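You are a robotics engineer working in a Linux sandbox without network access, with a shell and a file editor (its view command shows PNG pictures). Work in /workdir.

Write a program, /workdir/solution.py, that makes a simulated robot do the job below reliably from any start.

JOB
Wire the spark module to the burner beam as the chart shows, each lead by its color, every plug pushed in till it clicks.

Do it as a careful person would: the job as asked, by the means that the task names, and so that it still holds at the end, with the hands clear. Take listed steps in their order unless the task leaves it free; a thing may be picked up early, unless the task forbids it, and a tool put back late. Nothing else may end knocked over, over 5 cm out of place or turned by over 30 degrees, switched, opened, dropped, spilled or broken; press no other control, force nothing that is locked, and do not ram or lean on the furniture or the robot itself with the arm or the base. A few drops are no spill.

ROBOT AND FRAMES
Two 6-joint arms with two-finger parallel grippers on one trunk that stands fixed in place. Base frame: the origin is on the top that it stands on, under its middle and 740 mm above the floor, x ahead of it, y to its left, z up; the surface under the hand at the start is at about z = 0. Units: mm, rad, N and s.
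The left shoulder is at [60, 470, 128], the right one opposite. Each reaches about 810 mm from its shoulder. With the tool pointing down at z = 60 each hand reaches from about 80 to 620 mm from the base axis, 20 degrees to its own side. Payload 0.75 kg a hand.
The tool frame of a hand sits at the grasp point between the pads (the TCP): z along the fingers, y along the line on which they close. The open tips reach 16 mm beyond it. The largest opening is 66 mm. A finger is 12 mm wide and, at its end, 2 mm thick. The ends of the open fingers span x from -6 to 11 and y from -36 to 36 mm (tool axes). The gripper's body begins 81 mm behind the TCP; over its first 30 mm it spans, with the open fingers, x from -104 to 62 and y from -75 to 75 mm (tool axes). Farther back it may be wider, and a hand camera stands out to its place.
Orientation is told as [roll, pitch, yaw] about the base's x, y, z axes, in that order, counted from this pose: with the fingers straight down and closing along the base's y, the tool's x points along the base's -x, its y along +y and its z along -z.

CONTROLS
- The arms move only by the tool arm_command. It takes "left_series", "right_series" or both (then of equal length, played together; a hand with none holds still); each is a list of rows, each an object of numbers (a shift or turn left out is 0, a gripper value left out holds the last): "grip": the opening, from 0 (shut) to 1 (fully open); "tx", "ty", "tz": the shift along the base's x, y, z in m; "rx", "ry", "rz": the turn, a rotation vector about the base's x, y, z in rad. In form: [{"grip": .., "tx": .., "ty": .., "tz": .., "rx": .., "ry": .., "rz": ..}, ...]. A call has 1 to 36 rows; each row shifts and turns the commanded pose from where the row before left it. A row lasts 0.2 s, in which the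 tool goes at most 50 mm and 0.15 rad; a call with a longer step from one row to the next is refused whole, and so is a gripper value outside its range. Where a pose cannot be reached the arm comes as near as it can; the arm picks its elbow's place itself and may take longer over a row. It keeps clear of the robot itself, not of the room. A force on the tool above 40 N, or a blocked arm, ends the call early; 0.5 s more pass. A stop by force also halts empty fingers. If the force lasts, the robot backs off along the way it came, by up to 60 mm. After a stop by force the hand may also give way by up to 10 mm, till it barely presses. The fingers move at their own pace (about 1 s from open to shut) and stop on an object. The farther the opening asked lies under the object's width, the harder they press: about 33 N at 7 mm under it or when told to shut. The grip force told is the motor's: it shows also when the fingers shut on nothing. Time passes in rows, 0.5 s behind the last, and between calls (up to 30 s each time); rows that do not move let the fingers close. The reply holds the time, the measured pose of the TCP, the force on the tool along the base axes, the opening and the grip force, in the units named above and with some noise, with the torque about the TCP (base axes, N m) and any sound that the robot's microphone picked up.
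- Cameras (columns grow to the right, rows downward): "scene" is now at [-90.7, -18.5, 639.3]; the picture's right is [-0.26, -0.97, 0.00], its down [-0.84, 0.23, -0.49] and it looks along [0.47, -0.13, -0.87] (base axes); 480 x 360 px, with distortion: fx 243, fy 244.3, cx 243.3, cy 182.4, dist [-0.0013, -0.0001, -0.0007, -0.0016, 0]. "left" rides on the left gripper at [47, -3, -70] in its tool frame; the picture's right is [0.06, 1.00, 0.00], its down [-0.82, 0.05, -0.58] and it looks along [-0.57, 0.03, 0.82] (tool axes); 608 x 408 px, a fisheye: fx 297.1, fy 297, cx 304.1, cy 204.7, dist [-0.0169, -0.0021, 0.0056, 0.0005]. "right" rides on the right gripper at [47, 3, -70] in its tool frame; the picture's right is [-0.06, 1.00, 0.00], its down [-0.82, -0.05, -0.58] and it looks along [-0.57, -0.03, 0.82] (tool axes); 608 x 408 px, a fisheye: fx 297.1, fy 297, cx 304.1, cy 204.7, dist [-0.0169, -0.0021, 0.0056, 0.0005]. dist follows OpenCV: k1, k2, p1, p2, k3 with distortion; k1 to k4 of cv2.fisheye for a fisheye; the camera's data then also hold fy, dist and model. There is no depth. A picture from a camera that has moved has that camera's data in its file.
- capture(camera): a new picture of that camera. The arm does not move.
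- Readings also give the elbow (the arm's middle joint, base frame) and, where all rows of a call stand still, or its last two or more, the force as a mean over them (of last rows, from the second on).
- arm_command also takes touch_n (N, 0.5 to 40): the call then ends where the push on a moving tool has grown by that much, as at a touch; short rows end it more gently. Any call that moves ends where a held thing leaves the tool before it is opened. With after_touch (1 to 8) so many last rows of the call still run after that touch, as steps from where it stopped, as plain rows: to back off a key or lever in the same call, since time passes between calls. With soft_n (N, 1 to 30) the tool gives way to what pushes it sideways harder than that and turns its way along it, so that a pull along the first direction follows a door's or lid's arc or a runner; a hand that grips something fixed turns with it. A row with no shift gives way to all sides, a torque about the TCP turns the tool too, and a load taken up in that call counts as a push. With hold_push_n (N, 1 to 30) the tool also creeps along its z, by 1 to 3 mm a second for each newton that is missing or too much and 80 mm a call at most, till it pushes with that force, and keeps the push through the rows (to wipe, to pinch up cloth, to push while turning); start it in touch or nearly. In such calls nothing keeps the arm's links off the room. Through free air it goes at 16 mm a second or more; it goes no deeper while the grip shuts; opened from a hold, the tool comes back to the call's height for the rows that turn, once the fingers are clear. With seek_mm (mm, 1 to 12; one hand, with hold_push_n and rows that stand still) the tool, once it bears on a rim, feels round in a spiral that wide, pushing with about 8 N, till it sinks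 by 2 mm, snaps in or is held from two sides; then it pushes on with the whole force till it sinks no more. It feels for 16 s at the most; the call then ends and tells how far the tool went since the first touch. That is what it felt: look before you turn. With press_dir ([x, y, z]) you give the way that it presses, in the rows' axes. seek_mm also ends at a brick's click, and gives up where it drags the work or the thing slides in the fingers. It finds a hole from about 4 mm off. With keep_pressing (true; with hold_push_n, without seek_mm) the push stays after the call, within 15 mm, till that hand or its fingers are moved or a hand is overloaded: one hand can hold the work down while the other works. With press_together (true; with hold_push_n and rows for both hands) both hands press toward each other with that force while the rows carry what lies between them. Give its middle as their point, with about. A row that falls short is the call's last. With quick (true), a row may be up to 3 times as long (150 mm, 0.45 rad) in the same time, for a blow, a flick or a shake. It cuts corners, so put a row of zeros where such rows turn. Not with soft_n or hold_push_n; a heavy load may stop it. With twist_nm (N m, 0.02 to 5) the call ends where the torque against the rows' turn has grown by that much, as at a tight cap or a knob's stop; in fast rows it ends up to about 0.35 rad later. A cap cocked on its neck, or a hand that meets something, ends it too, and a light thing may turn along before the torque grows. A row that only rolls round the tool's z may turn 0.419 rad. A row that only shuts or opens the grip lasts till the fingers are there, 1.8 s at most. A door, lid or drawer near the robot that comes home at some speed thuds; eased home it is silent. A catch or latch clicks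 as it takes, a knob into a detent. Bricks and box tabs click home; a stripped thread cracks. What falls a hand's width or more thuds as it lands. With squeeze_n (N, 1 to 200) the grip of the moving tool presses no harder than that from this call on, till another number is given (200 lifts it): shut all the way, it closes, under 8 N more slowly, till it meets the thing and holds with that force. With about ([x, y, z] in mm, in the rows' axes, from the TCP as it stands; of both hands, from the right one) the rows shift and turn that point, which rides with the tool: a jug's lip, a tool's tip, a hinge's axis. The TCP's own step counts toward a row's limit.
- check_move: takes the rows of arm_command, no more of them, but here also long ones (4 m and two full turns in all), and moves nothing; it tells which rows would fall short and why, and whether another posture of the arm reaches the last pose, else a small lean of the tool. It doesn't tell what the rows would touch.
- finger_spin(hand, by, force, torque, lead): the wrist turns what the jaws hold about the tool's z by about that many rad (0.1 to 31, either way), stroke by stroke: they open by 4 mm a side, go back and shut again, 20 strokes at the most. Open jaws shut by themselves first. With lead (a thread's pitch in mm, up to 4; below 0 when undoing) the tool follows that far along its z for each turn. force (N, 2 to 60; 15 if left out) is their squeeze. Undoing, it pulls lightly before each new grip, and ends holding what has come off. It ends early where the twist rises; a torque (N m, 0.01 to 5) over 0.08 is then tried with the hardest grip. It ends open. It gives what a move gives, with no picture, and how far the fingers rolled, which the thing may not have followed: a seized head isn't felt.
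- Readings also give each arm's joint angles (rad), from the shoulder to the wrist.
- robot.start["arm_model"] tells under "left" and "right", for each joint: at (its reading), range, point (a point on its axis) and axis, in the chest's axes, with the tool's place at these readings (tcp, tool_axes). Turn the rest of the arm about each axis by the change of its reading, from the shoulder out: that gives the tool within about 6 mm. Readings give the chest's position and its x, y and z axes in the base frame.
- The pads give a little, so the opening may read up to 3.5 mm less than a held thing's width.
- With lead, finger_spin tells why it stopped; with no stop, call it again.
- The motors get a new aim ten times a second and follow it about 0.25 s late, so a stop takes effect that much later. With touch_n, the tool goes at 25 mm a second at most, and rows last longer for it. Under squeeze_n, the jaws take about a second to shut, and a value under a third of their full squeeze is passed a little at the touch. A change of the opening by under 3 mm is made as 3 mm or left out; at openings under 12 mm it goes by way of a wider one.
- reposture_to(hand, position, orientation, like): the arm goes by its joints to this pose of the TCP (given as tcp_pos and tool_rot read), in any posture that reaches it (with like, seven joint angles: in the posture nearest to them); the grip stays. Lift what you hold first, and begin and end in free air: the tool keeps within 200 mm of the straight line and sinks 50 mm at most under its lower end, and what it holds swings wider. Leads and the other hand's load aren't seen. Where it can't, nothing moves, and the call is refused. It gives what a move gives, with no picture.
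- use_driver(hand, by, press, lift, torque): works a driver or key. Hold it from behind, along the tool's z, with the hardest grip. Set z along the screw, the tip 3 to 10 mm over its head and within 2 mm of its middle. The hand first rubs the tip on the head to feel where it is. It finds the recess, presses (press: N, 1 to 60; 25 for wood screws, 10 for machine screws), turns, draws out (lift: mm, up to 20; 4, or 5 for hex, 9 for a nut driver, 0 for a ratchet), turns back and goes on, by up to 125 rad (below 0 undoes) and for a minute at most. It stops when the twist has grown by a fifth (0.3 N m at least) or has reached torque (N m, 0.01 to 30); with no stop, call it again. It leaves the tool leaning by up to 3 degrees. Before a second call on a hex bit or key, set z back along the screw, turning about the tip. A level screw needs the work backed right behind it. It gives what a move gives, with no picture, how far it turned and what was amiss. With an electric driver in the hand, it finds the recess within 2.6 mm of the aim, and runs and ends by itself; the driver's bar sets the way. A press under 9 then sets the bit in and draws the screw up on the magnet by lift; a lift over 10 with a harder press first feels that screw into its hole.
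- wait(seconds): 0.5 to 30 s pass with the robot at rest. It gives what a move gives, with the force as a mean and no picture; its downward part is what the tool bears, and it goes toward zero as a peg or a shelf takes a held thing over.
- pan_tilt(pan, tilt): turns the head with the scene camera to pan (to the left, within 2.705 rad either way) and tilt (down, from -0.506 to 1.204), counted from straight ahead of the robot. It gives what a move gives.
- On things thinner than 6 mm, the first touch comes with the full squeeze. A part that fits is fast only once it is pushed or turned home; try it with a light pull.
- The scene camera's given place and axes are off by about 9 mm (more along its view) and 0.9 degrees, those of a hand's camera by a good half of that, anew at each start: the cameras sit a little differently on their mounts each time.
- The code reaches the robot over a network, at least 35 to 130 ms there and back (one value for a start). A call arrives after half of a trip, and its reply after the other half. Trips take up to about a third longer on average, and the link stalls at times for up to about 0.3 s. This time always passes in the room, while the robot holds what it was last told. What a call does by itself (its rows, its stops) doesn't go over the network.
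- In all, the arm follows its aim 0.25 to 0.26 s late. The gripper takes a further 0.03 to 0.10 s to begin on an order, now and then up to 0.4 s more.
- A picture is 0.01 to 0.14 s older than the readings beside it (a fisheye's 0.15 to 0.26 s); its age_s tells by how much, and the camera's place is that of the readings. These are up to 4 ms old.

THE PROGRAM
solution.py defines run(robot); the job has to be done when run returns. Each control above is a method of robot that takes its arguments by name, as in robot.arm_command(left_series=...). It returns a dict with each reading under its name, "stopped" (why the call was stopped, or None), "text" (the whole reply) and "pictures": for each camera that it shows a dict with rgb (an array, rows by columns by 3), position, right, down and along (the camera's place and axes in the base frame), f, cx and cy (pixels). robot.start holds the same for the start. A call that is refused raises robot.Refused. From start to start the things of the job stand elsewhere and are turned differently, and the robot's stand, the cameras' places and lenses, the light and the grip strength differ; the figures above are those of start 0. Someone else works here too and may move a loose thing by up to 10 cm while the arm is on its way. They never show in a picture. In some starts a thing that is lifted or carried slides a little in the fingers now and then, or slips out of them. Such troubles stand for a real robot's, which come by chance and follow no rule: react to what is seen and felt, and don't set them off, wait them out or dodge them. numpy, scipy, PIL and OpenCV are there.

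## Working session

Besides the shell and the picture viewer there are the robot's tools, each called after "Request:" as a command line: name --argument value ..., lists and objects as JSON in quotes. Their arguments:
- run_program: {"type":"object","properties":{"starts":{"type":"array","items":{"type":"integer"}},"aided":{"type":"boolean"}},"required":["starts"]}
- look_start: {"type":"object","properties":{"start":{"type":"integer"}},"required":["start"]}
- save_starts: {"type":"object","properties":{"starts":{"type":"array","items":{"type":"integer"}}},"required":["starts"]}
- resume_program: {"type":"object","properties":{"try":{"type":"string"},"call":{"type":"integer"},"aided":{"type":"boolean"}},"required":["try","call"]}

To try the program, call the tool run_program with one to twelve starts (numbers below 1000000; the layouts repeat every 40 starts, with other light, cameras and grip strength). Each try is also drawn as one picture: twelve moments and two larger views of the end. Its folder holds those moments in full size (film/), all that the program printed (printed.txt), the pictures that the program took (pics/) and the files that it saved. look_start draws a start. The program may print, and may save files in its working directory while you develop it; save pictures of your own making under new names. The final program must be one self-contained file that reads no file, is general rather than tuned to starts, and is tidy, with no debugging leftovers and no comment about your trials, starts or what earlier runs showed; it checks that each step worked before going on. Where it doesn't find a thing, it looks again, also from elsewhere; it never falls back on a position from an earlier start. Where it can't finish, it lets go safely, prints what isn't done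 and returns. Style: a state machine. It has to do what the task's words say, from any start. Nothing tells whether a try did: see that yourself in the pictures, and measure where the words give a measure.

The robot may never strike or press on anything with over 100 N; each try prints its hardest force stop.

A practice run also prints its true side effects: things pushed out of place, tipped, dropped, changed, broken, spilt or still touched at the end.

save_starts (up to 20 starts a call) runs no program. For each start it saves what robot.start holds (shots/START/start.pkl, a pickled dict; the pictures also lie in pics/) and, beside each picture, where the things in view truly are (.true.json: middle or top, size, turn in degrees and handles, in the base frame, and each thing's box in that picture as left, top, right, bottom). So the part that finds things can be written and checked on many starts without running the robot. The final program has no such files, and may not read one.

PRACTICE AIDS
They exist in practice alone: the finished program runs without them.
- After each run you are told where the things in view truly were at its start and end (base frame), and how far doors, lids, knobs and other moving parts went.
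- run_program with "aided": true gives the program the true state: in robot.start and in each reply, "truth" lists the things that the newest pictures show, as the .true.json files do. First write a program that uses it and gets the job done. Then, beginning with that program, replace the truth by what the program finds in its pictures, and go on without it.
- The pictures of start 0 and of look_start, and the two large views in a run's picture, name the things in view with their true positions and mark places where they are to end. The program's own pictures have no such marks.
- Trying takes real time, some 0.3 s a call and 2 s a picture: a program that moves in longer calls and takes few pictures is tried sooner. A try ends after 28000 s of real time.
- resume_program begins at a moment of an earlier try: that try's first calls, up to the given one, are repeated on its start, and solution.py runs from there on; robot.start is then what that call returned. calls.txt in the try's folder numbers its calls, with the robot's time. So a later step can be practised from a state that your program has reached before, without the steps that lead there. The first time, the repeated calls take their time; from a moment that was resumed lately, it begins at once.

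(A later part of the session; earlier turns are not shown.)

```bash
cd /workdir; cat src/p2_marks.py | sed -n 195,300p; cat src/p3_leads.py
```

```text
    error of the tool's pose, and a local one that fades as the arm moves on.
    """

    LOCAL = np.array([1.0, 1.0, 1.2, 0.004, 0.004, 0.004])

    def __init__(self, chain, work_place):
        self.chain = chain
        self.state = np.r_[np.zeros(6), work_place[:2], np.zeros(14)]
        self.cover = np.diag(np.r_[0.025, 0.012, 0.015, 0.06, 0.03, 0.04, 15, 15, 2, 0.08,
                                   2.5, 2.5, 2.5, 0.01, 0.018, 0.01, self.LOCAL]) ** 2
        self.mount = None

    def parts(self, state=None):
        state = self.state if state is None else state
        error = state[10:16] + state[16:]
        return state[:6], frame(state[6:9], turn(UP * state[9])), frame(error[:3], turn(error[3:]))

    def tool(self, angles, state=None):
        offsets, work, local = self.parts(state)
        return inv(work) @ self.chain.pose(angles + offsets) @ local

    def solve(self, goal, angles):
        offsets, work, local = self.parts()
        angles, miss = self.chain.solve(self.chain.within_reach(work @ goal @ inv(local)), angles + offsets)
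        return angles - offsets, miss

    def travel(self, length):
        keep = np.r_[np.ones(16), np.full(6, np.exp(-(length + 2) / 200))]
        self.state = self.state * keep
        self.cover = self.cover * np.outer(keep, keep) + np.diag((1 - keep ** 2) * np.r_[np.zeros(16), self.LOCAL] ** 2)

    def doubt(self, angles, state, cover, points):
        """How far, in mm, points may lie from where the camera expects them."""
        def seen(state):
            return carry(inv(self.tool(angles, state) @ self.mount), points)

        middle = seen(state)
        return np.sqrt(sum(((seen(state + 1e-2 * column) - middle) ** 2).sum(1)
                           for column in np.linalg.cholesky(cover).T)) * 1e2

    def adjust(self, view, angles, found, guess):
        places = np.array([MARKS[index].place for index in found])
        pixels = np.array(list(found.values()))
        noise = np.hypot(0.3, 0.12 / view.grain(places))[:, None]

        def errors(state):
            return ((view.project(places, self.tool(angles, state) @ self.mount) - pixels) / noise).ravel()

        state, cover = estimate(self.state, self.cover, errors, guess)
        view.pose = self.tool(angles, state) @ self.mount
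        fits = np.abs(errors(state)).reshape(-1, 2).max(1) < 4
        return state, cover, [index for index, fit in zip(found, fits) if fit]

    def grow(self, view, angles, wanted, found):
        """From the marks found so far, find more of the wanted ones, the surest first."""
        state, cover, waiting = self.state, self.cover, [index for index in wanted if index not in found]
        doubts = None
        while waiting:
            if doubts is None:
                if found:
                    state, cover, _ = self.adjust(view, angles, found, state)
                doubts = self.doubt(angles, state, cover, [mark.place for mark in MARKS])
            index = min(waiting, key=lambda index: doubts[index] + 5 * (not MARKS[index].drawing.text))
            waiting.remove(index)
            score, pixel = match(view, MARKS[index], min(2 + 3 * doubts[index], 16))
            if score > 0.75:
                found[index], doubts = pixel, None
        return found

    def register(self, view, angles, filled):
        """Correct the state and the view's pose by the sockets in view; returns those that were used."""
        expected = view.pose
        wanted = [index for index, mark in enumerate(MARKS)
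                  if (mark.drawing.text or mark.socket not in filled) and view.grain(mark.place) < 1.4]
        doubts = self.doubt(angles, self.state, self.cover, [mark.place for mark in MARKS])
        lost = doubts.min() > 8
        seeds = [{}]
        if lost:
            matches = [(*match(view, MARKS[index], 45), index) for index in wanted if MARKS[index].drawing.text]
            seeds = [{index: pixel} for score, pixel, index in sorted(matches, key=lambda hit: -hit[0])[:4]
                     if score > 0.6]
        found = {}
        for seed in seeds:
            view.pose = expected
            found = max(found, self.grow(view, angles, wanted, seed), key=len)
        if found:
            state = self.adjust(view, angles, found, self.state)[0]
            matches = {index: match(view, MARKS[index], 2.5) for index in wanted}
            found = {index: pixel for index, (score, pixel) in matches.items() if score > 0.8}
        if found:
            state, cover, used = self.adjust(view, angles, found, state)
            if len(used) >= max(5 if lost else 1, 0.6 * len(found)):
                self.state, self.cover = state, cover
                return {index: found[index] for index in used}
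        view.pose = expected
        return {}


# ---------------------------------------------------------------- leads and plugs

def lying(place, yaw):
    return frame([place[0], place[1], BARREL_RADIUS], turn(UP * yaw))


def yaw_of(pose):
    return np.arctan2(pose[1, 0], pose[0, 0])


def front_of_beam(points, margin=0.0):
    """Which points lie on the robot's side of the module and the beam."""
    x, y = points[..., 0], np.abs(points[..., 1])
    limit = np.where(y < MODULE_HALF_WIDTH + margin, 0, np.where(y < BEAM_HALF_WIDTH + 25, MODULE_DEPTH, 150))
    return x < limit - margin


def ring_patches(view, colour):
    """The pixels where a ring round a beam socket could be mistaken for a plug of this colour."""
    patches = np.zeros(view.grey.shape, np.uint8)
    angles = np.arange(0, 6.2, 0.3)[:, None]
    circle = (RING_RADIUS + 2) * (np.cos(angles) * LEFT + np.sin(angles) * UP)
    for socket in SOCKETS:
        alike = colour == 'white' or (colour, socket.label) == ('yellow', 'GND')
        if alike and socket.part == 'beam' and (socket.place - view.eye) @ view.pose[:3, 2] > 20:
            cv2.fillPoly(patches, [np.int32(np.round(view.project(socket.place + circle)))], 1)
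    return patches > 0


class Colours:
    """For each lead's colour, how strongly each pixel of a view shows it."""

    def __init__(self, view):
        self.ground = view.on_level(np.stack(np.indices(view.grey.shape)[::-1], -1), 0.0)
        self.table = ((view.open > 0) & front_of_beam(self.ground)
                      & (np.abs(self.ground[..., :2] - [-200, 0]) < [350, 650]).all(-1))
        rgb = cv2.GaussianBlur(view.rgb, (0, 0), 0.6)
        bare = self.table & (rgb.min(2) > 0.72 * rgb.max(2)) & (view.grey > 45)
        cast = np.median(rgb[bare], 0) if bare.sum() > 500 else np.full(3, 110, np.float32)
        level = cast.mean()
        hue, saturation, value = np.moveaxis(cv2.cvtColor(rgb * level / cast, cv2.COLOR_RGB2HSV), 2, 0)
        chroma, pale = saturation * value, (1 - saturation) * value
        small = np.where(bare, pale, level)[::4, ::4].astype(np.uint8)
        around = cv2.resize(cv2.medianBlur(small, 25), hue.shape[::-1]).astype(np.float32)
        self.field = {'white': pale / (0.6 * around + 1)}
        self.mask = {'white': (pale > 1.22 * around) & (saturation < 0.25)}
        for colour, middle in HUES.items():
            off = np.abs((hue - middle + 180) % 360 - 180)
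            self.field[colour] = chroma / level * np.clip((1.6 - off / (14 if middle < 90 else 30)) / 0.6, 0, 1)
            half = 0.4 * cv2.dilate(self.field[colour], np.ones((5, 5)))
            self.mask[colour] = (self.field[colour] > np.maximum(half, 0.25)) & (saturation > 0.33)
        self.vague = {colour: ring_patches(view, colour) for colour in COLOURS}
        for colour in COLOURS:
            self.mask[colour] &= ~self.vague[colour]
        self.in_shade = dict(self.mask, white=(pale > 0.65 * around) & (saturation < 0.25))
        self.any = np.any(list(self.mask.values()), 0) & self.table

    def foreign(self, colour):
        return np.any([mask for other, mask in self.mask.items() if other != colour], 0) & ~self.mask[colour]


def plug_outline(pose, eye, sided=None):
    """Points on a plug's silhouette, the outline's direction there, and points inside behind them."""
    local = carry(inv(pose), eye)
    near = unit(local * [0, 1, 1])
    side = np.cross(AHEAD, near)
    sided = local[0] if sided is None else sided
    graze = np.arccos(min(BARREL_RADIUS / (local @ near), 1))
    rows = []
    for end, shares in ((1, np.linspace(-0.75, 0.75, 11)), (-1, np.array([-0.88, -0.75, -0.62, 0.62, 0.75, 0.88]))):
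        angles = np.pi - shares * (np.pi - graze) if end * sided > BARREL_HALF else shares * graze
        rows += [(end * BARREL_HALF, BARREL_RADIUS, angle, 0) for angle in angles]
    for angle in (-graze, graze):
        rows += [(along, BARREL_RADIUS, angle, 1) for along in np.linspace(-11.5, 11.5, 8)]
    for angle in (-np.pi / 2, np.pi / 2):
        rows += [(along, radius, angle, 1) for along, radius in ((-21, 3.1), (-28, 2), (-32, 2), (-36, 2))]
    along, radius, angle, lengthwise = np.array(rows).T[:, :, None]
    spoke = np.cos(angle) * near + np.sin(angle) * side
    directions = np.where(lengthwise, AHEAD, np.cross(AHEAD, spoke))
    cores = np.where(lengthwise, along, 0.5 * along) * AHEAD
    return carry(pose, along * AHEAD + radius * spoke), directions @ pose[:3, :3].T, carry(pose, cores)


# The parts of a plug's outline, and the doubts about its expected x, y, z, yaw and tilt.
FRONT, BARREL, TAIL = slice(0, 11), slice(0, 33), slice(33, 41)
LYING_DOUBT = (4, 4, 2.5, 0.15, 0.08)
HELD_DOUBT = (1.5, 0.5, 0.4, 0.01, 0.018)
TILTED_DOUBT = (1.5, 0.5, 0.4, 0.02, 0.06)
SEATED_DOUBT = (6, 0.6, 0.4, 0.02, 0.02)


def plug_contour(view, pose):
    """The silhouette's pixel places, its outward normals, and which points no finger hides."""
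    points, directions, cores = plug_outline(pose, view.eye)
    pixels, normals = outward(view, points, directions)
    normals *= np.sign(((pixels - view.project(cores)) * normals).sum(1))[:, None]
    in_tool = carry(view.mount @ inv(view.pose), points)
    if np.linalg.norm(in_tool[0]) > 40:
        return pixels, normals, view.sees(pixels)
    sight = np.linspace(in_tool, 0.5 * (in_tool + view.mount[:3, 3]), 25)
    return pixels, normals, ~in_finger(sight, view.opening, 0.8).any(0)


def best_shift(view, colour, poses, reach):
    """Of the poses, each shifted by up to reach along and across, the one whose outline fits best."""
    field, vague = view.colours.field[colour], view.colours.vague[colour]
    shifts = np.mgrid[-reach[0]:reach[0] + 0.1:1.5, -reach[1]:reach[1] + 0.1:1.5, 0:1].reshape(3, -1).T
    options = []
    for pose in poses:
        pixels, normals, _ = plug_contour(view, pose)
        pixels = pixels + (view.project(carry(pose, shifts)) - view.project(pose[:3, 3]))[:, None]
        gap = max(1.5, 1.3 / view.grain(pose[:3, 3])) * normals
        falls = np.clip(sample(field, pixels - gap) - sample(field, pixels + gap), -0.2, 0.7)
        scores = np.where(hits(vague, pixels), 0.15, falls).mean(1)
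        options.append((scores.max(), pose @ frame(shifts[scores.argmax()])))
    return max(options, key=lambda option: option[0])[1]


def fit_plug(view, colour, expected, start, spread):
    """Fit a plug's pose to the edges of its colour; spread holds the doubts about the expected pose.

    Returns the pose and, for each outline point, whether it is in view and whether an edge bears it out.
    """
    def posed(state):
        return expected @ frame(state[:3], turn(UP * state[3]) @ turn(LEFT * state[4]))

    step = inv(expected) @ start
    inset = -0.12 if colour == 'white' else -0.35
    state = np.r_[step[:3, 3], yaw_of(step), -step[2, 0], 0]
    grain = view.grain(start[:3, 3])
    foreign, vague = view.colours.foreign(colour), view.colours.vague[colour]
    for reach in (2.0, 1.2, 0.8):
        sided = carry(inv(posed(state)), view.eye)[0]
        pixels, normals, shown = plug_contour(view, posed(state))
        edges, falls = find_edges(view.colours.field[colour], pixels, normals, max(1.5, round(reach / grain)))
        shown &= ~(hits(foreign, pixels - max(1.5, 0.8 / grain) * normals) | hits(vague, pixels) | hits(vague, edges))
        weights = shown * np.clip(falls / 0.15 - 0.3, 0, 1) / 0.3
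        weights[TAIL] *= min(0.3 * grain, 1)

        def misses(state):
            outline = view.project(plug_outline(posed(state), view.eye, sided)[0])
            return ((outline - edges) * normals).sum(1) + inset + state[5]

        state = estimate(np.zeros(6), np.diag([*spread, 0.08]) ** 2, lambda s: misses(s) * weights, state, 3)[0]
    return posed(state), shown, shown & (np.abs(misses(state)) < max(0.9, 0.6 / grain)) & (falls > 0.07)


def agreement(view, colour, fit, least):
    """How well a fit's outline and inside agree with the picture, if at least so many points should show."""
    pose, shown, borne = fit
    middle = view.project(pose[:3, 3])
    inside = middle + (plug_contour(view, pose)[0][BARREL] - middle) * np.array([0.3, 0.7])[:, None, None]
    clear = ~hits(view.colours.foreign(colour) | view.colours.vague[colour], inside)
    masks = view.colours.in_shade if distance(pose, view.pose) < 160 else view.colours.mask
    filling = hits(masks[colour], inside)[clear].sum() / max(clear.sum(), 0.5 * clear.size)
    return borne[BARREL].sum() / max(shown[BARREL].sum(), least) * min(filling / 0.9, 1)


def find_plugs(view, colour):
    """The plugs of one colour that lie on the table in this view, as (quality, pose), the best first."""
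    colours = view.colours
    mask = cv2.morphologyEx((colours.mask[colour] & colours.table).astype(np.uint8), cv2.MORPH_CLOSE, np.ones((2, 2)))
    crossed = cv2.dilate(colours.foreign(colour).astype(np.uint8), np.ones((3, 3)))
    mask |= cv2.morphologyEx(mask, cv2.MORPH_CLOSE, np.ones((9, 9))) & crossed
    grain = view.grain(colours.ground)
    thickness = cv2.distanceTransform(mask, cv2.DIST_L2, 5) * grain * (grain < 1.9)
    for plug in view.seated:
        thickness[plug_patch(view, plug, 1.5)] = 0
    plugs = []
    for _ in range(10):
        pixel = np.unravel_index(thickness.argmax(), thickness.shape)
        if thickness[pixel] < 3.6:
            break
        place = view.on_level(pixel[::-1], BARREL_RADIUS)
        start = best_shift(view, colour, [lying(place, yaw) for yaw in np.radians(np.arange(0, 360, 10))], (12, 3))
        pose, _, borne = fit = fit_plug(view, colour, start, start, (4, 4, 2.5, 0.2, 0.08))
        quality = agreement(view, colour, fit, 26)
        thickness[np.linalg.norm(colours.ground - colours.ground[pixel], axis=-1) < 7] = 0
        if quality > 0.4 and borne[FRONT].mean() > 0.15:
            plugs.append((quality + 0.2 * borne[TAIL].mean(), pose))
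            cv2.fillConvexPoly(thickness, cv2.convexHull(np.int32(plug_contour(view, pose)[0][BARREL])), 0)
    plugs = best_first(plugs)
    return [plug for rank, plug in enumerate(plugs) if all(distance(plug[1], other) > 11 for _, other in plugs[:rank])]


def best_first(plugs):
    return sorted(plugs, key=lambda plug: -plug[0])


def pooled(old, new):
    """The plugs of two views together; of a plug that both show, the better sighting is kept."""
    kept = []
    for plug in new:
        twin = min(old, key=lambda other: distance(other[1], plug[1]), default=None)
        if twin and distance(twin[1], plug[1]) < 22:
            old = [other for other in old if other is not twin]
            plug = best_first([plug, twin])[0]
        kept.append(plug)
    return best_first(old + kept)


def refit_plug(view, colour, expected, spread, reach, rises=(0,)):
    """Find a plug again close to where it is expected; None if the picture does not bear it out."""
    fit = fit_plug(view, colour, expected, expected, spread)
    quality = agreement(view, colour, fit, 9)
    if quality < 0.85:
        for rise in rises:
            start = best_shift(view, colour, [expected @ frame(axes=turn(LEFT * rise))], reach)
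            other = fit_plug(view, colour, expected, start, spread)
            if agreement(view, colour, other, 9) > quality + 0.05:
                fit, quality = other, agreement(view, colour, other, 9)
    return fit[0] if quality > 0.5 else None


def refit_held(view, colour, expected):
    """Find a plug in the fingers again; it is taken to have slid or tilted only if its outline demands that."""
    plug, shown, borne = fit_plug(view, colour, expected, expected, HELD_DOUBT)
    if borne[BARREL].sum() > 0.92 * max(shown[BARREL].sum(), 12):
        return plug
    plug = refit_plug(view, colour, expected, TILTED_DOUBT, (9, 0), (0, -0.2, 0.2))
    if plug is None or abs(plug[:3, 0] @ expected[:3, 2]) > 0.11:
        return plug
    return fit_plug(view, colour, expected, plug, HELD_DOUBT)[0]


def plug_patch(view, pose, margin):
    """The pixels that a plug covers with its pin and the start of its cable, widened by margin mm."""
    def rim(along, radius):
        angles = np.linspace(0, 2 * np.pi, 16)
        return np.c_[np.full(16, along), (radius + margin) * np.cos(angles), (radius + margin) * np.sin(angles)]

    patch = np.zeros(view.grey.shape, np.uint8)
    for rims in ([rim(BARREL_HALF + margin, BARREL_RADIUS), rim(-BARREL_HALF - margin, BARREL_RADIUS),
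                  rim(BOOT_END - 15, CABLE_RADIUS)], [rim(BARREL_HALF, PIN_RADIUS), rim(PIN_TIP[0], PIN_RADIUS)]):
        hull = cv2.convexHull(np.int32(np.round(view.project(carry(pose, np.vstack(rims))))))
        cv2.fillConvexPoly(patch, hull, 1)
    return patch > 0


def share_of(view, mask, pose, lengthwise, sideways, heights):
    """The share of a box in the pose's frame, given by its ranges, whose picture lies in the mask."""
    points = np.stack(np.meshgrid(np.linspace(*lengthwise, 13), np.linspace(*sideways, 13), heights), -1)
    return hits(mask, view.project(carry(pose, points))).mean()


def trace_cable(view, colour, plug):
    """Frames along a plug's cable, 5 mm apart, each with x toward the plug; hidden parts are bridged."""
    place, yaw = carry(plug, BOOT_END * AHEAD), yaw_of(plug)
    bends, foreign = np.linspace(-0.4, 0.4, 17), view.colours.foreign(colour)
    course, seen, doubt = [], 0, 0.0
    while len(course) < MIDDLE_STEP + 13 and doubt < 7:
        place[2] = max(place[2] - 0.5, CABLE_RADIUS)
        probes = place - np.array([heading(yaw + bend) for bend in bends])[:, None] * np.arange(3, 16, 3)[:, None]
        strength = np.minimum(sample(view.colours.field[colour], view.project(probes)), 2).mean(1)
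        yaw += bends[(ndimage.gaussian_filter1d(strength, 1.5, mode='nearest') - 0.1 * np.abs(bends)).argmax()]
        place = place - 5 * heading(yaw)
        course.append(frame(place, turn(UP * yaw)))
        pixels = view.project(carry(course[-1], [0 * LEFT, 3 * LEFT, -3 * LEFT]))
        doubt += 0.3 if hits(foreign, pixels).any() else 1
        if view.sees(pixels)[0] and hits(view.colours.mask[colour], pixels)[0]:
            seen, doubt = len(course), 0.0
    return course[:seen]


def without_specks(mask):
    """A colour's mask without the small patches where two other colours blend into it."""
    labels = ndimage.label(ndimage.binary_opening(mask, np.ones((2, 2))), np.ones((3, 3)))[0]
    return (labels > 0) & (np.bincount(labels.ravel())[labels] > 50)


def lying_across(view, colour, plug, course):
    """The colours of the leads that lie on top of a plug or of the course of its cable."""
    places = np.array([carry(plug, BARREL_HALF * AHEAD), plug[:3, 3], carry(plug, BOOT_END * AHEAD)]
                      + [spot[:3, 3] for spot in course])
    pixels = view.project(np.linspace(places[:-1], places[1:], 10, endpoint=False))
    hidden = view.sees(pixels) & ~hits(view.colours.mask[colour], pixels)
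    return {other for other in COLOURS if (hidden & hits(without_specks(view.colours.mask[other]), pixels)).sum() > 3}


def pinched_alone(view, colour):
    """Whether the cable between the fingertips shows this colour and no other; a white one shows no hue."""
    tool = view.pose @ inv(view.mount)
    shares = {hue: share_of(view, view.colours.mask[hue], tool, (8, 20), (-2.5, 2.5), [13]) for hue in HUES}
    return shares.pop(colour, 1) > 0.1 and max(shares.values()) < 0.25


def cables_beside(view, colour, spot, widths, aside=0.0):
    """How much of other cables, or of this one's other half, lies within each width of a spot, summed up."""
    points = np.mgrid[-14:14.1:2, -26:26.1:1, 0:1].reshape(3, -1).T
    pixels, across = view.project(carry(spot, points)), points[:, 1]
    taken = hits(view.colours.foreign(colour), pixels) | (hits(view.colours.mask[colour], pixels) & (abs(across) > 7))
    return sum(taken[abs(across - aside) <= width].mean() for width in widths)


def refit_cable(view, colour, spot):
    """The frame on the cable that this view shows closest to the spot; None if there is none."""
    pixels = np.argwhere(view.colours.mask[colour] & (view.open > 0))[:, ::-1]
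    points = carry(inv(spot), view.on_level(pixels, spot[2, 3]))[:, :2]
    points = points[(np.abs(points) < [13, 17]).all(1)]
    nearest = min(points, key=np.linalg.norm, default=(0, 0))
    along, across = points[np.abs(points[:, 1] - nearest[1]) < 5 + 0.4 * np.abs(points[:, 0] - nearest[0])].T
    if len(along) < 60 or np.ptp(along) < 6:
        return None
    slope, offset = np.polyfit(along, across, 1)
    return spot @ frame(offset * LEFT, turn(UP * np.clip(slope, -0.4, 0.4)))


# ---------------------------------------------------------------- the chart

def label_score(box, label):
    """How well a label fits the white lettering in a box of the chart."""
    half_width, height = (28, 15.5) if len(label) > 1 else (14, 23)
    return max(cv2.matchTemplate(box, render(Drawing(label, share * height), (half_width, 13), 1.0, (1.2, 1.2)),
                                 cv2.TM_CCOEFF_NORMED).max() for share in (0.92, 1, 1.08))


def read_chart(view):
    """The two sockets for each colour as the chart shows them, or None if this view does not tell."""
    pixels = view.upright(CHART_MIDDLE, 260, 170, 1.0, CHART_LEAN)
    grey = sample(view.grey, pixels)
    down, across = np.abs(np.mgrid[-100:101, -42:43])
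    pattern = np.float32((across > CHART_BOX[0]) | (np.abs(wrap(2 * np.pi * down / CHART_ROW_PITCH))
                                                    > 2 * np.pi * CHART_BOX[1] / CHART_ROW_PITCH))
    fits = cv2.matchTemplate(grey, pattern, cv2.TM_CCOEFF_NORMED)
    columns, ends = [], []
    for part, half in zip(('module', 'beam'), np.array_split(np.arange(fits.shape[1]), 2)):
        top, left = np.unravel_index(fits[:, half].argmax(), fits[:, half].shape)
        boxes = [(half[left] + 42, top + 100 + round(row * CHART_ROW_PITCH)) for row in range(-2, 3)]
        sockets = [socket for socket in SOCKETS if socket.part == part]
        scores = np.array([[label_score(grey[y - 17:y + 18, x - 33:x + 34], socket.label) for socket in sockets]
                           for x, y in boxes])
        rows, picks = linear_sum_assignment(-scores)
        if scores[rows, picks].min() < 0.55:
            return None
        columns.append(np.array(boxes))
        ends.append([sockets[pick] for pick in picks])
    strengths = []
    for left, right in zip(*columns):
        line = np.linspace(left, right, 40)[7:-7, None] + [[0, below] for below in range(-2, 17)]
        strengths.append([np.median(np.ptp(sample(sample(view.colours.field[colour], pixels), line), axis=1))
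                          for colour in HUES] + [0.2])
    rows, picks = linear_sum_assignment(strengths, maximize=True)
    if np.array(strengths)[rows, picks].min() < 0.2:
        return None
    return {COLOURS[pick]: pair for pick, pair in zip(picks, zip(*ends))}
```

```bash
cd /workdir; cmp solution.py dev/lib.py && grep -n "open(\|pickle\|truth\|import os\|\.save\|imwrite" solution.py; awk 'length>120' solution.py; wc -l solution.py; cp solution.py dev/solution_027.py
```

```text
1915 solution.py
```

Request:
run_program --starts '[28,29,30,31,32,33,34,35,36,37,38,39]' --aided false

```text
start 28: the program ran to its end; ended at 744 s after 411 calls; force stops 0; side effects: none; picture: runs/027_start28/film.png
truly, at the start (base frame, mm): red lead middle [267.0, -65.0, 3.0]; red plug middle [372.0, 0.0, 7.0], turned -77.0 degrees; red plug middle [390.0, -78.0, 7.0], turned -77.0 degrees; yellow lead middle [289.0, -384.0, 3.0]; yellow plug middle [399.0, -328.0, 7.0], turned -82.0 degrees; yellow plug middle [410.0, -407.0, 7.0], turned -82.0 degrees; blue lead middle [323.0, 81.0, 3.0]; blue plug middle [438.0, 126.0, 7.0], turned -88.0 degrees; blue plug middle [441.0, 46.0, 7.0], turned -88.0 degrees; white lead middle [288.0, -195.0, 3.0]; white plug middle [397.0, -138.0, 7.0], turned -81.0 degrees; white plug middle [410.0, -217.0, 7.0], turned -81.0 degrees; green lead middle [271.0, 277.0, 3.0]; green plug middle [394.0, 269.0, 7.0], turned -113.0 degrees; green plug middle [364.0, 195.0, 7.0], turned -113.0 degrees
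truly, at the end (base frame, mm): red lead middle [388.0, 96.0, 16.0]; red plug middle [509.0, 195.0, 32.0], turned -89.0 degrees; red plug middle [477.0, -16.0, 32.0], turned -90.0 degrees; yellow lead middle [382.0, 89.0, 17.0]; yellow plug middle [509.0, 115.0, 32.0], turned -90.0 degrees; yellow plug middle [477.0, 18.0, 32.0], turned -90.0 degrees; blue lead middle [382.0, -170.0, 15.0]; blue plug middle [477.0, -84.0, 32.0], turned -90.0 degrees; blue plug middle [509.0, -235.0, 32.0], turned -90.0 degrees; white lead middle [396.0, -183.0, 15.0]; white plug middle [477.0, -50.0, 32.0], turned -90.0 degrees; white plug middle [509.0, -305.0, 32.0], turned -90.0 degrees; green lead middle [380.0, -164.0, 17.0]; green plug middle [477.0, -118.0, 32.0], turned -90.0 degrees; green plug middle [509.0, -170.0, 32.0], turned -90.0 degrees
All leads are plugged in as the chart shows.

start 29: the program ran to its end; ended at 909 s after 474 calls; force stops 0; side effects: none; picture: runs/027_start29/film.png
truly, at the start (base frame, mm): red lead middle [315.0, -20.0, 5.0]; red plug middle [432.0, 4.0, 7.0], turned -96.0 degrees; red plug middle [424.0, -75.0, 7.0], turned -96.0 degrees; yellow lead middle [328.0, -319.0, 3.0]; yellow plug middle [441.0, -269.0, 7.0], turned -85.0 degrees; yellow plug middle [448.0, -349.0, 7.0], turned -85.0 degrees; blue lead middle [240.0, 69.0, 3.0]; blue plug middle [361.0, 94.0, 7.0], turned -97.0 degrees; blue plug middle [351.0, 14.0, 7.0], turned -97.0 degrees; white lead middle [308.0, -100.0, 3.0]; white plug middle [429.0, -125.0, 7.0], turned -120.0 degrees; white plug middle [388.0, -194.0, 7.0], turned -120.0 degrees; green lead middle [351.0, 200.0, 3.0]; green plug middle [415.0, 305.0, 7.0], turned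 -50.0 degrees; green plug middle [467.0, 244.0, 7.0], turned -50.0 degrees
truly, at the end (base frame, mm): red lead middle [389.0, 97.0, 15.0]; red plug middle [509.0, 195.0, 32.0], turned -90.0 degrees; red plug middle [477.0, -16.0, 32.0], turned -90.0 degrees; yellow lead middle [379.0, 79.0, 16.0]; yellow plug middle [509.0, 115.0, 32.0], turned -90.0 degrees; yellow plug middle [477.0, 18.0, 32.0], turned -90.0 degrees; blue lead middle [382.0, -167.0, 14.0]; blue plug middle [477.0, -84.0, 32.0], turned -90.0 degrees; blue plug middle [509.0, -235.0, 32.0], turned -90.0 degrees; white lead middle [395.0, -183.0, 18.0]; white plug middle [477.0, -50.0, 32.0], turned -90.0 degrees; white plug middle [509.0, -305.0, 32.0], turned -90.0 degrees; green lead middle [380.0, -163.0, 18.0]; green plug middle [477.0, -118.0, 32.0], turned -90.0 degrees; green plug middle [509.0, -170.0, 32.0], turned -90.0 degrees
All leads are plugged in as the chart shows.

start 30: the program ran to its end; ended at 759 s after 420 calls; force stops 0; side effects: none; picture: runs/027_start30/film.png
truly, at the start (base frame, mm): red lead middle [306.0, 3.0, 3.0]; red plug middle [433.0, -10.0, 7.0], turned -121.0 degrees; red plug middle [391.0, -78.0, 7.0], turned -121.0 degrees; yellow lead middle [169.0, -226.0, 4.0]; yellow plug middle [287.0, -189.0, 7.0], turned -91.0 degrees; yellow plug middle [285.0, -269.0, 7.0], turned -92.0 degrees; blue lead middle [254.0, 97.0, 4.0]; blue plug middle [374.0, 126.0, 7.0], turned -92.0 degrees; blue plug middle [366.0, 46.0, 7.0], turned -97.0 degrees; white lead middle [282.0, -180.0, 3.0]; white plug middle [392.0, -123.0, 7.0], turned -82.0 degrees; white plug middle [404.0, -202.0, 7.0], turned -82.0 degrees; green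 lead middle [256.0, 151.0, 4.0]; green plug middle [316.0, 252.0, 6.0], turned -48.0 degrees; green plug middle [377.0, 198.0, 6.0], turned -59.0 degrees
truly, at the end (base frame, mm): red lead middle [388.0, 91.0, 15.0]; red plug middle [509.0, 195.0, 32.0], turned -90.0 degrees; red plug middle [477.0, -16.0, 32.0], turned -90.0 degrees; yellow lead middle [379.0, 78.0, 16.0]; yellow plug middle [509.0, 115.0, 32.0], turned -90.0 degrees; yellow plug middle [477.0, 18.0, 32.0], turned -90.0 degrees; blue lead middle [381.0, -170.0, 18.0]; blue plug middle [477.0, -84.0, 32.0], turned -90.0 degrees; blue plug middle [509.0, -235.0, 32.0], turned -90.0 degrees; white lead middle [396.0, -183.0, 16.0]; white plug middle [477.0, -50.0, 32.0], turned -90.0 degrees; white plug middle [509.0, -305.0, 32.0], turned -90.0 degrees; green lead middle [380.0, -161.0, 15.0]; green plug middle [477.0, -118.0, 32.0], turned -90.0 degrees; green plug middle [509.0, -170.0, 32.0], turned -90.0 degrees
All leads are plugged in as the chart shows.

start 31: the program ran to its end; ended at 895 s after 450 calls; force stops 0; side effects: none; picture: runs/027_start31/film.png
truly, at the start (base frame, mm): red lead middle [282.0, -91.0, 4.0]; red plug middle [376.0, -17.0, 6.0], turned -68.0 degrees; red plug middle [409.0, -89.0, 7.0], turned -73.0 degrees; yellow lead middle [286.0, -358.0, 3.0]; yellow plug middle [375.0, -272.0, 7.0], turned -65.0 degrees; yellow plug middle [409.0, -344.0, 7.0], turned -65.0 degrees; blue lead middle [262.0, 104.0, 3.0]; blue plug middle [384.0, 124.0, 7.0], turned -99.0 degrees; blue plug middle [370.0, 45.0, 7.0], turned -99.0 degrees; white lead middle [254.0, -168.0, 3.0]; white plug middle [364.0, -124.0, 7.0], turned -95.0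 degrees; white plug middle [377.0, -210.0, 7.0], turned -89.0 degrees; green lead middle [172.0, 93.0, 4.0]; green plug middle [277.0, 159.0, 7.0], turned -76.0 degrees; green plug middle [295.0, 80.0, 7.0], turned -75.0 degrees
truly, at the end (base frame, mm): red lead middle [388.0, 96.0, 18.0]; red plug middle [477.0, -16.0, 32.0], turned 90.0 degrees; red plug middle [509.0, 195.0, 32.0], turned 90.0 degrees; yellow lead middle [392.0, 74.0, 20.0]; yellow plug middle [477.0, 18.0, 32.0], turned -90.0 degrees; yellow plug middle [509.0, 115.0, 32.0], turned -90.0 degrees; blue lead middle [381.0, -170.0, 18.0]; blue plug middle [477.0, -84.0, 32.0], turned -90.0 degrees; blue plug middle [509.0, -235.0, 32.0], turned -90.0 degrees; white lead middle [396.0, -183.0, 15.0]; white plug middle [477.0, -50.0, 32.0], turned -90.0 degrees; white plug middle [509.0, -305.0, 32.0], turned -90.0 degrees; green lead middle [379.0, -156.0, 15.0]; green plug middle [477.0, -118.0, 32.0], turned -90.0 degrees; green plug middle [509.0, -170.0, 32.0], turned -90.0 degrees
All leads are plugged in as the chart shows.

start 32: the program ran to its end; ended at 768 s after 425 calls; force stops 0; side effects: none; picture: runs/027_start32/film.png
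truly, at the start (base frame, mm): red lead middle [259.0, -82.0, 4.0]; red plug middle [382.0, -66.0, 6.0], turned -101.0 degrees; red plug middle [365.0, -144.0, 6.0], turned -103.0 degrees; yellow lead middle [298.0, -414.0, 3.0]; yellow plug middle [378.0, -320.0, 7.0], turned -60.0 degrees; yellow plug middle [419.0, -389.0, 7.0], turned -60.0 degrees; blue lead middle [253.0, -10.0, 4.0]; blue plug middle [323.0, 90.0, 7.0], turned -54.0 degrees; blue plug middle [372.0, 27.0, 6.0], turned -56.0 degrees; white lead middle [242.0, -231.0, 3.0]; white plug middle [356.0, -183.0, 7.0], turned -86.0 degrees; white plug middle [361.0, -263.0, 7.0], turned -86.0 degrees; green lead middle [270.0, 189.0, 3.0]; green plug middle [389.0, 222.0, 7.0], turned -93.0 degrees; green plug middle [385.0, 142.0, 7.0], turned -93.0 degrees
truly, at the end (base frame, mm): red lead middle [338.0, 48.0, 15.0]; red plug middle [459.0, 145.0, 32.0], turned -90.0 degrees; red plug middle [427.0, -66.0, 32.0], turned -90.0 degrees; yellow lead middle [329.0, 23.0, 16.0]; yellow plug middle [459.0, 65.0, 32.0], turned -90.0 degrees; yellow plug middle [427.0, -32.0, 32.0], turned -90.0 degrees; blue lead middle [331.0, -217.0, 16.0]; blue plug middle [427.0, -134.0, 32.0], turned -90.0 degrees; blue plug middle [459.0, -285.0, 32.0], turned -90.0 degrees; white lead middle [345.0, -232.0, 15.0]; white plug middle [427.0, -100.0, 32.0], turned -90.0 degrees; white plug middle [458.0, -355.0, 32.0], turned -91.0 degrees; green lead middle [330.0, -212.0, 17.0]; green plug middle [427.0, -168.0, 32.0], turned -90.0 degrees; green plug middle [459.0, -220.0, 32.0], turned -90.0 degrees
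All leads are plugged in as the chart shows.

start 33: the program ran to its end; ended at 877 s after 514 calls; force stops 3, the hardest at 40 N; side effects: none; picture: runs/027_start33/film.png
truly, at the start (base frame, mm): red lead middle [310.0, 54.0, 4.0]; red plug middle [428.0, 85.0, 7.0], turned -95.0 degrees; red plug middle [422.0, 6.0, 7.0], turned -95.0 degrees; yellow lead middle [336.0, -366.0, 3.0]; yellow plug middle [456.0, -334.0, 7.0], turned -94.0 degrees; yellow plug middle [450.0, -414.0, 7.0], turned -94.0 degrees; blue lead middle [226.0, -36.0, 3.0]; blue plug middle [335.0, 21.0, 7.0], turned -82.0 degrees; blue plug middle [347.0, -59.0, 7.0], turned -82.0 degrees; white lead middle [326.0, -253.0, 3.0]; white plug middle [432.0, -190.0, 7.0], turned -78.0 degrees; white plug middle [449.0, -268.0, 7.0], turned -78.0 degrees; green lead middle [328.0, 201.0, 3.0]; green plug middle [410.0, 294.0, 7.0], turned -60.0 degrees; green plug middle [450.0, 225.0, 7.0], turned -60.0 degrees
truly, at the end (base frame, mm): red lead middle [457.0, 31.0, 34.0]; red plug middle [508.0, 194.0, 32.0], turned -88.0 degrees; red plug middle [477.0, -17.0, 32.0], turned -88.0 degrees; yellow lead middle [379.0, 81.0, 17.0]; yellow plug middle [509.0, 115.0, 32.0], turned -90.0 degrees; yellow plug middle [477.0, 18.0, 32.0], turned -90.0 degrees; blue lead middle [383.0, -170.0, 14.0]; blue plug middle [477.0, -83.0, 32.0], turned -92.0 degrees; blue plug middle [509.0, -235.0, 32.0], turned -90.0 degrees; white lead middle [396.0, -182.0, 18.0]; white plug middle [477.0, -50.0, 32.0], turned -90.0 degrees; white plug middle [509.0, -305.0, 32.0], turned -90.0 degrees; green lead middle [380.0, -163.0, 17.0]; green plug middle [477.0, -118.0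, 32.0], turned -90.0 degrees; green plug middle [509.0, -170.0, 32.0], turned -90.0 degrees
PUSH: the yellow plug does not click
PUSH: the yellow plug does not click
All leads are plugged in as the chart shows.

start 34: the program ran to its end; ended at 909 s after 528 calls; force stops 0; side effects: none; picture: runs/027_start34/film.png
truly, at the start (base frame, mm): red lead middle [320.0, 20.0, 3.0]; red plug middle [436.0, -21.0, 7.0], turned -129.0 degrees; red plug middle [387.0, -83.0, 7.0], turned -128.0 degrees; yellow lead middle [235.0, -281.0, 3.0]; yellow plug middle [356.0, -304.0, 7.0], turned -119.0 degrees; yellow plug middle [317.0, -373.0, 7.0], turned -119.0 degrees; blue lead middle [242.0, 122.0, 4.0]; blue plug middle [366.0, 108.0, 7.0], turned -114.0 degrees; blue plug middle [331.0, 38.0, 7.0], turned -115.0 degrees; white lead middle [351.0, -159.0, 3.0]; white plug middle [474.0, -155.0, 7.0], turned -107.0 degrees; white plug middle [451.0, -231.0, 7.0], turned -107.0 degrees; green lead middle [251.0, 234.0, 3.0]; green plug middle [359.0, 294.0, 7.0], turned -80.0 degrees; green plug middle [373.0, 215.0, 7.0], turned -80.0 degrees
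truly, at the end (base frame, mm): red lead middle [388.0, 98.0, 15.0]; red plug middle [509.0, 195.0, 32.0], turned -90.0 degrees; red plug middle [477.0, -16.0, 32.0], turned -90.0 degrees; yellow lead middle [380.0, 81.0, 16.0]; yellow plug middle [509.0, 115.0, 32.0], turned -90.0 degrees; yellow plug middle [477.0, 18.0, 32.0], turned -90.0 degrees; blue lead middle [435.0, -104.0, 36.0]; blue plug middle [477.0, -84.0, 32.0], turned -90.0 degrees; blue plug middle [509.0, -235.0, 32.0], turned -91.0 degrees; white lead middle [425.0, -145.0, 27.0]; white plug middle [477.0, -50.0, 32.0], turned -90.0 degrees; white plug middle [508.0, -305.0, 32.0], turned -91.0 degrees; green lead middle [380.0, -162.0, 19.0]; green plug middle [477.0, -118.0, 32.0], turned -90.0 degrees; green plug middle [509.0, -170.0, 32.0], turned -90.0 degrees
ALIGN: the red plug has shifted too far in the fingers
PUSH: the red plug does not click
All leads are plugged in as the chart shows.

start 35: the program ran to its end; ended at 730 s after 403 calls; force stops 0; side effects: none; picture: runs/027_start35/film.png
truly, at the start (base frame, mm): red lead middle [234.0, -114.0, 3.0]; red plug middle [341.0, -53.0, 7.0], turned -79.0 degrees; red plug middle [356.0, -131.0, 7.0], turned -79.0 degrees; yellow lead middle [264.0, -391.0, 3.0]; yellow plug middle [387.0, -377.0, 7.0], turned -102.0 degrees; yellow plug middle [370.0, -455.0, 7.0], turned -102.0 degrees; blue lead middle [300.0, 69.0, 3.0]; blue plug middle [419.0, 101.0, 7.0], turned -94.0 degrees; blue plug middle [413.0, 21.0, 7.0], turned -94.0 degrees; white lead middle [133.0, -145.0, 4.0]; white plug middle [247.0, -100.0, 7.0], turned -87.0 degrees; white plug middle [252.0, -180.0, 7.0], turned -88.0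 degrees; green lead middle [199.0, 133.0, 4.0]; green plug middle [326.0, 130.0, 7.0], turned -109.0 degrees; green plug middle [292.0, 54.0, 7.0], turned -109.0 degrees
truly, at the end (base frame, mm): red lead middle [338.0, 46.0, 15.0]; red plug middle [459.0, 145.0, 32.0], turned -89.0 degrees; red plug middle [427.0, -66.0, 32.0], turned -90.0 degrees; yellow lead middle [329.0, 27.0, 16.0]; yellow plug middle [459.0, 65.0, 32.0], turned -90.0 degrees; yellow plug middle [427.0, -32.0, 32.0], turned -90.0 degrees; blue lead middle [331.0, -218.0, 18.0]; blue plug middle [427.0, -134.0, 32.0], turned -90.0 degrees; blue plug middle [459.0, -285.0, 32.0], turned -90.0 degrees; white lead middle [346.0, -233.0, 15.0]; white plug middle [427.0, -100.0, 32.0], turned -90.0 degrees; white plug middle [459.0, -355.0, 32.0], turned -91.0 degrees; green lead middle [330.0, -210.0, 15.0]; green plug middle [427.0, -168.0, 32.0], turned -90.0 degrees; green plug middle [459.0, -220.0, 32.0], turned -90.0 degrees
All leads are plugged in as the chart shows.

start 36: the program ran to its end; ended at 871 s after 464 calls; force stops 0; side effects: none; picture: runs/027_start36/film.png
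truly, at the start (base frame, mm): red lead middle [284.0, -104.0, 3.0]; red plug middle [367.0, -13.0, 7.0], turned -61.0 degrees; red plug middle [406.0, -83.0, 7.0], turned -61.0 degrees; yellow lead middle [319.0, -245.0, 4.0]; yellow plug middle [433.0, -195.0, 7.0], turned -86.0 degrees; yellow plug middle [438.0, -275.0, 6.0], turned -86.0 degrees; blue lead middle [312.0, 137.0, 3.0]; blue plug middle [434.0, 122.0, 7.0], turned -116.0 degrees; blue plug middle [400.0, 50.0, 7.0], turned -116.0 degrees; white lead middle [311.0, -205.0, 3.0]; white plug middle [426.0, -160.0, 7.0], turned -87.0 degrees; white plug middle [430.0, -239.0, 7.0], turned -87.0 degrees; green lead middle [279.0, 293.0, 3.0]; green plug middle [402.0, 302.0, 7.0], turned -105.0 degrees; green plug middle [382.0, 225.0, 7.0], turned -105.0 degrees
truly, at the end (base frame, mm): red lead middle [388.0, 96.0, 15.0]; red plug middle [509.0, 195.0, 32.0], turned -90.0 degrees; red plug middle [477.0, -16.0, 32.0], turned -90.0 degrees; yellow lead middle [379.0, 80.0, 16.0]; yellow plug middle [509.0, 115.0, 32.0], turned -90.0 degrees; yellow plug middle [477.0, 18.0, 32.0], turned -90.0 degrees; blue lead middle [383.0, -171.0, 14.0]; blue plug middle [477.0, -84.0, 32.0], turned -90.0 degrees; blue plug middle [509.0, -235.0, 32.0], turned -90.0 degrees; white lead middle [395.0, -182.0, 18.0]; white plug middle [477.0, -50.0, 32.0], turned -90.0 degrees; white plug middle [509.0, -305.0, 32.0], turned -90.0 degrees; green lead middle [380.0, -163.0, 17.0]; green plug middle [477.0, -118.0, 32.0], turned -90.0 degrees; green plug middle [509.0, -170.0, 32.0], turned -90.0 degrees
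All leads are plugged in as the chart shows.

start 37: the program ran to its end; ended at 869 s after 462 calls; force stops 0; side effects: none; picture: runs/027_start37/film.png
truly, at the start (base frame, mm): red lead middle [317.0, -48.0, 3.0]; red plug middle [428.0, 5.0, 7.0], turned -83.0 degrees; red plug middle [437.0, -74.0, 7.0], turned -83.0 degrees; yellow lead middle [347.0, -313.0, 4.0]; yellow plug middle [468.0, -325.0, 6.0], turned -115.0 degrees; yellow plug middle [438.0, -399.0, 7.0], turned -115.0 degrees; blue lead middle [236.0, 31.0, 3.0]; blue plug middle [333.0, 106.0, 7.0], turned -71.0 degrees; blue plug middle [359.0, 30.0, 7.0], turned -71.0 degrees; white lead middle [343.0, -238.0, 4.0]; white plug middle [433.0, -154.0, 7.0], turned -65.0 degrees; white plug middle [467.0, -227.0, 7.0], turned -66.0 degrees; green lead middle [371.0, 345.0, 3.0]; green plug middle [493.0, 322.0, 7.0], turned -119.0 degrees; green plug middle [453.0, 253.0, 7.0], turned -119.0 degrees
truly, at the end (base frame, mm): red lead middle [388.0, 95.0, 15.0]; red plug middle [509.0, 195.0, 32.0], turned -90.0 degrees; red plug middle [477.0, -16.0, 32.0], turned -90.0 degrees; yellow lead middle [380.0, 84.0, 16.0]; yellow plug middle [509.0, 115.0, 32.0], turned -90.0 degrees; yellow plug middle [477.0, 18.0, 32.0], turned -90.0 degrees; blue lead middle [382.0, -168.0, 14.0]; white lead middle [396.0, -184.0, 18.0]; white plug middle [477.0, -50.0, 32.0], turned -90.0 degrees; white plug middle [509.0, -305.0, 32.0], turned -90.0 degrees; green lead middle [380.0, -164.0, 18.0]; green plug middle [477.0, -118.0, 32.0], turned -90.0 degrees
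All leads are plugged in as the chart shows.

start 38: the program ran to its end; ended at 854 s after 475 calls; force stops 1, the hardest at 40 N; side effects: none; picture: runs/027_start38/film.png
truly, at the start (base frame, mm): red lead middle [278.0, 3.0, 3.0]; red plug middle [401.0, 13.0, 7.0], turned -104.0 degrees; red plug middle [381.0, -65.0, 7.0], turned -104.0 degrees; yellow lead middle [344.0, -402.0, 3.0]; yellow plug middle [419.0, -305.0, 7.0], turned -57.0 degrees; yellow plug middle [463.0, -371.0, 7.0], turned -57.0 degrees; blue lead middle [355.0, 166.0, 3.0]; blue plug middle [472.0, 127.0, 7.0], turned -127.0 degrees; blue plug middle [424.0, 64.0, 7.0], turned -127.0 degrees; white lead middle [240.0, -208.0, 3.0]; white plug middle [326.0, -120.0, 7.0], turned -63.0 degrees; white plug middle [362.0, -191.0, 7.0], turned -63.0 degrees; green lead middle [334.0, 305.0, 3.0]; green plug middle [456.0, 319.0, 7.0], turned -102.0 degrees; green plug middle [439.0, 241.0, 7.0], turned -102.0 degrees
truly, at the end (base frame, mm): red lead middle [388.0, 97.0, 15.0]; red plug middle [509.0, 195.0, 32.0], turned -90.0 degrees; red plug middle [477.0, -16.0, 32.0], turned -90.0 degrees; yellow lead middle [382.0, 73.0, 32.0]; yellow plug middle [477.0, 18.0, 32.0], turned 90.0 degrees; yellow plug middle [509.0, 115.0, 32.0], turned -90.0 degrees; blue lead middle [382.0, -170.0, 15.0]; blue plug middle [477.0, -84.0, 32.0], turned -90.0 degrees; blue plug middle [509.0, -235.0, 32.0], turned -90.0 degrees; white lead middle [396.0, -183.0, 16.0]; white plug middle [477.0, -50.0, 32.0], turned -90.0 degrees; white plug middle [509.0, -305.0, 32.0], turned -90.0 degrees; green lead middle [380.0, -163.0, 17.0]; green plug middle [477.0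, -118.0, 32.0], turned -90.0 degrees; green plug middle [509.0, -170.0, 32.0], turned -90.0 degrees
All leads are plugged in as the chart shows.

start 39: the program ran to its end; ended at 785 s after 436 calls; force stops 0; side effects: none; picture: runs/027_start39/film.png
truly, at the start (base frame, mm): red lead middle [310.0, -29.0, 3.0]; red plug middle [434.0, -22.0, 7.0], turned -105.0 degrees; red plug middle [412.0, -99.0, 7.0], turned -105.0 degrees; yellow lead middle [274.0, -379.0, 3.0]; yellow plug middle [339.0, -275.0, 7.0], turned -51.0 degrees; yellow plug middle [390.0, -337.0, 7.0], turned -51.0 degrees; blue lead middle [341.0, 128.0, 3.0]; blue plug middle [464.0, 129.0, 7.0], turned -108.0 degrees; blue plug middle [439.0, 53.0, 7.0], turned -108.0 degrees; white lead middle [233.0, -188.0, 3.0]; white plug middle [346.0, -137.0, 7.0], turned -84.0 degrees; white plug middle [354.0, -217.0, 7.0], turned -84.0 degrees; green lead middle [277.0, 245.0, 3.0]; green plug middle [394.0, 286.0, 7.0], turned -90.0 degrees; green plug middle [395.0, 206.0, 7.0], turned -90.0 degrees
truly, at the end (base frame, mm): red lead middle [388.0, 97.0, 16.0]; red plug middle [509.0, 195.0, 32.0], turned -90.0 degrees; red plug middle [477.0, -16.0, 32.0], turned -90.0 degrees; yellow lead middle [379.0, 76.0, 17.0]; yellow plug middle [509.0, 115.0, 32.0], turned -90.0 degrees; yellow plug middle [477.0, 18.0, 32.0], turned -89.0 degrees; blue lead middle [382.0, -169.0, 15.0]; blue plug middle [477.0, -84.0, 32.0], turned -90.0 degrees; blue plug middle [509.0, -235.0, 32.0], turned -90.0 degrees; white lead middle [396.0, -183.0, 15.0]; white plug middle [477.0, -50.0, 32.0], turned -90.0 degrees; white plug middle [509.0, -305.0, 32.0], turned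 -90.0 degrees; green lead middle [380.0, -163.0, 17.0]; green plug middle [477.0, -118.0, 32.0], turned -90.0 degrees; green plug middle [509.0, -170.0, 32.0], turned -90.0 degrees
All leads are plugged in as the chart shows.
```

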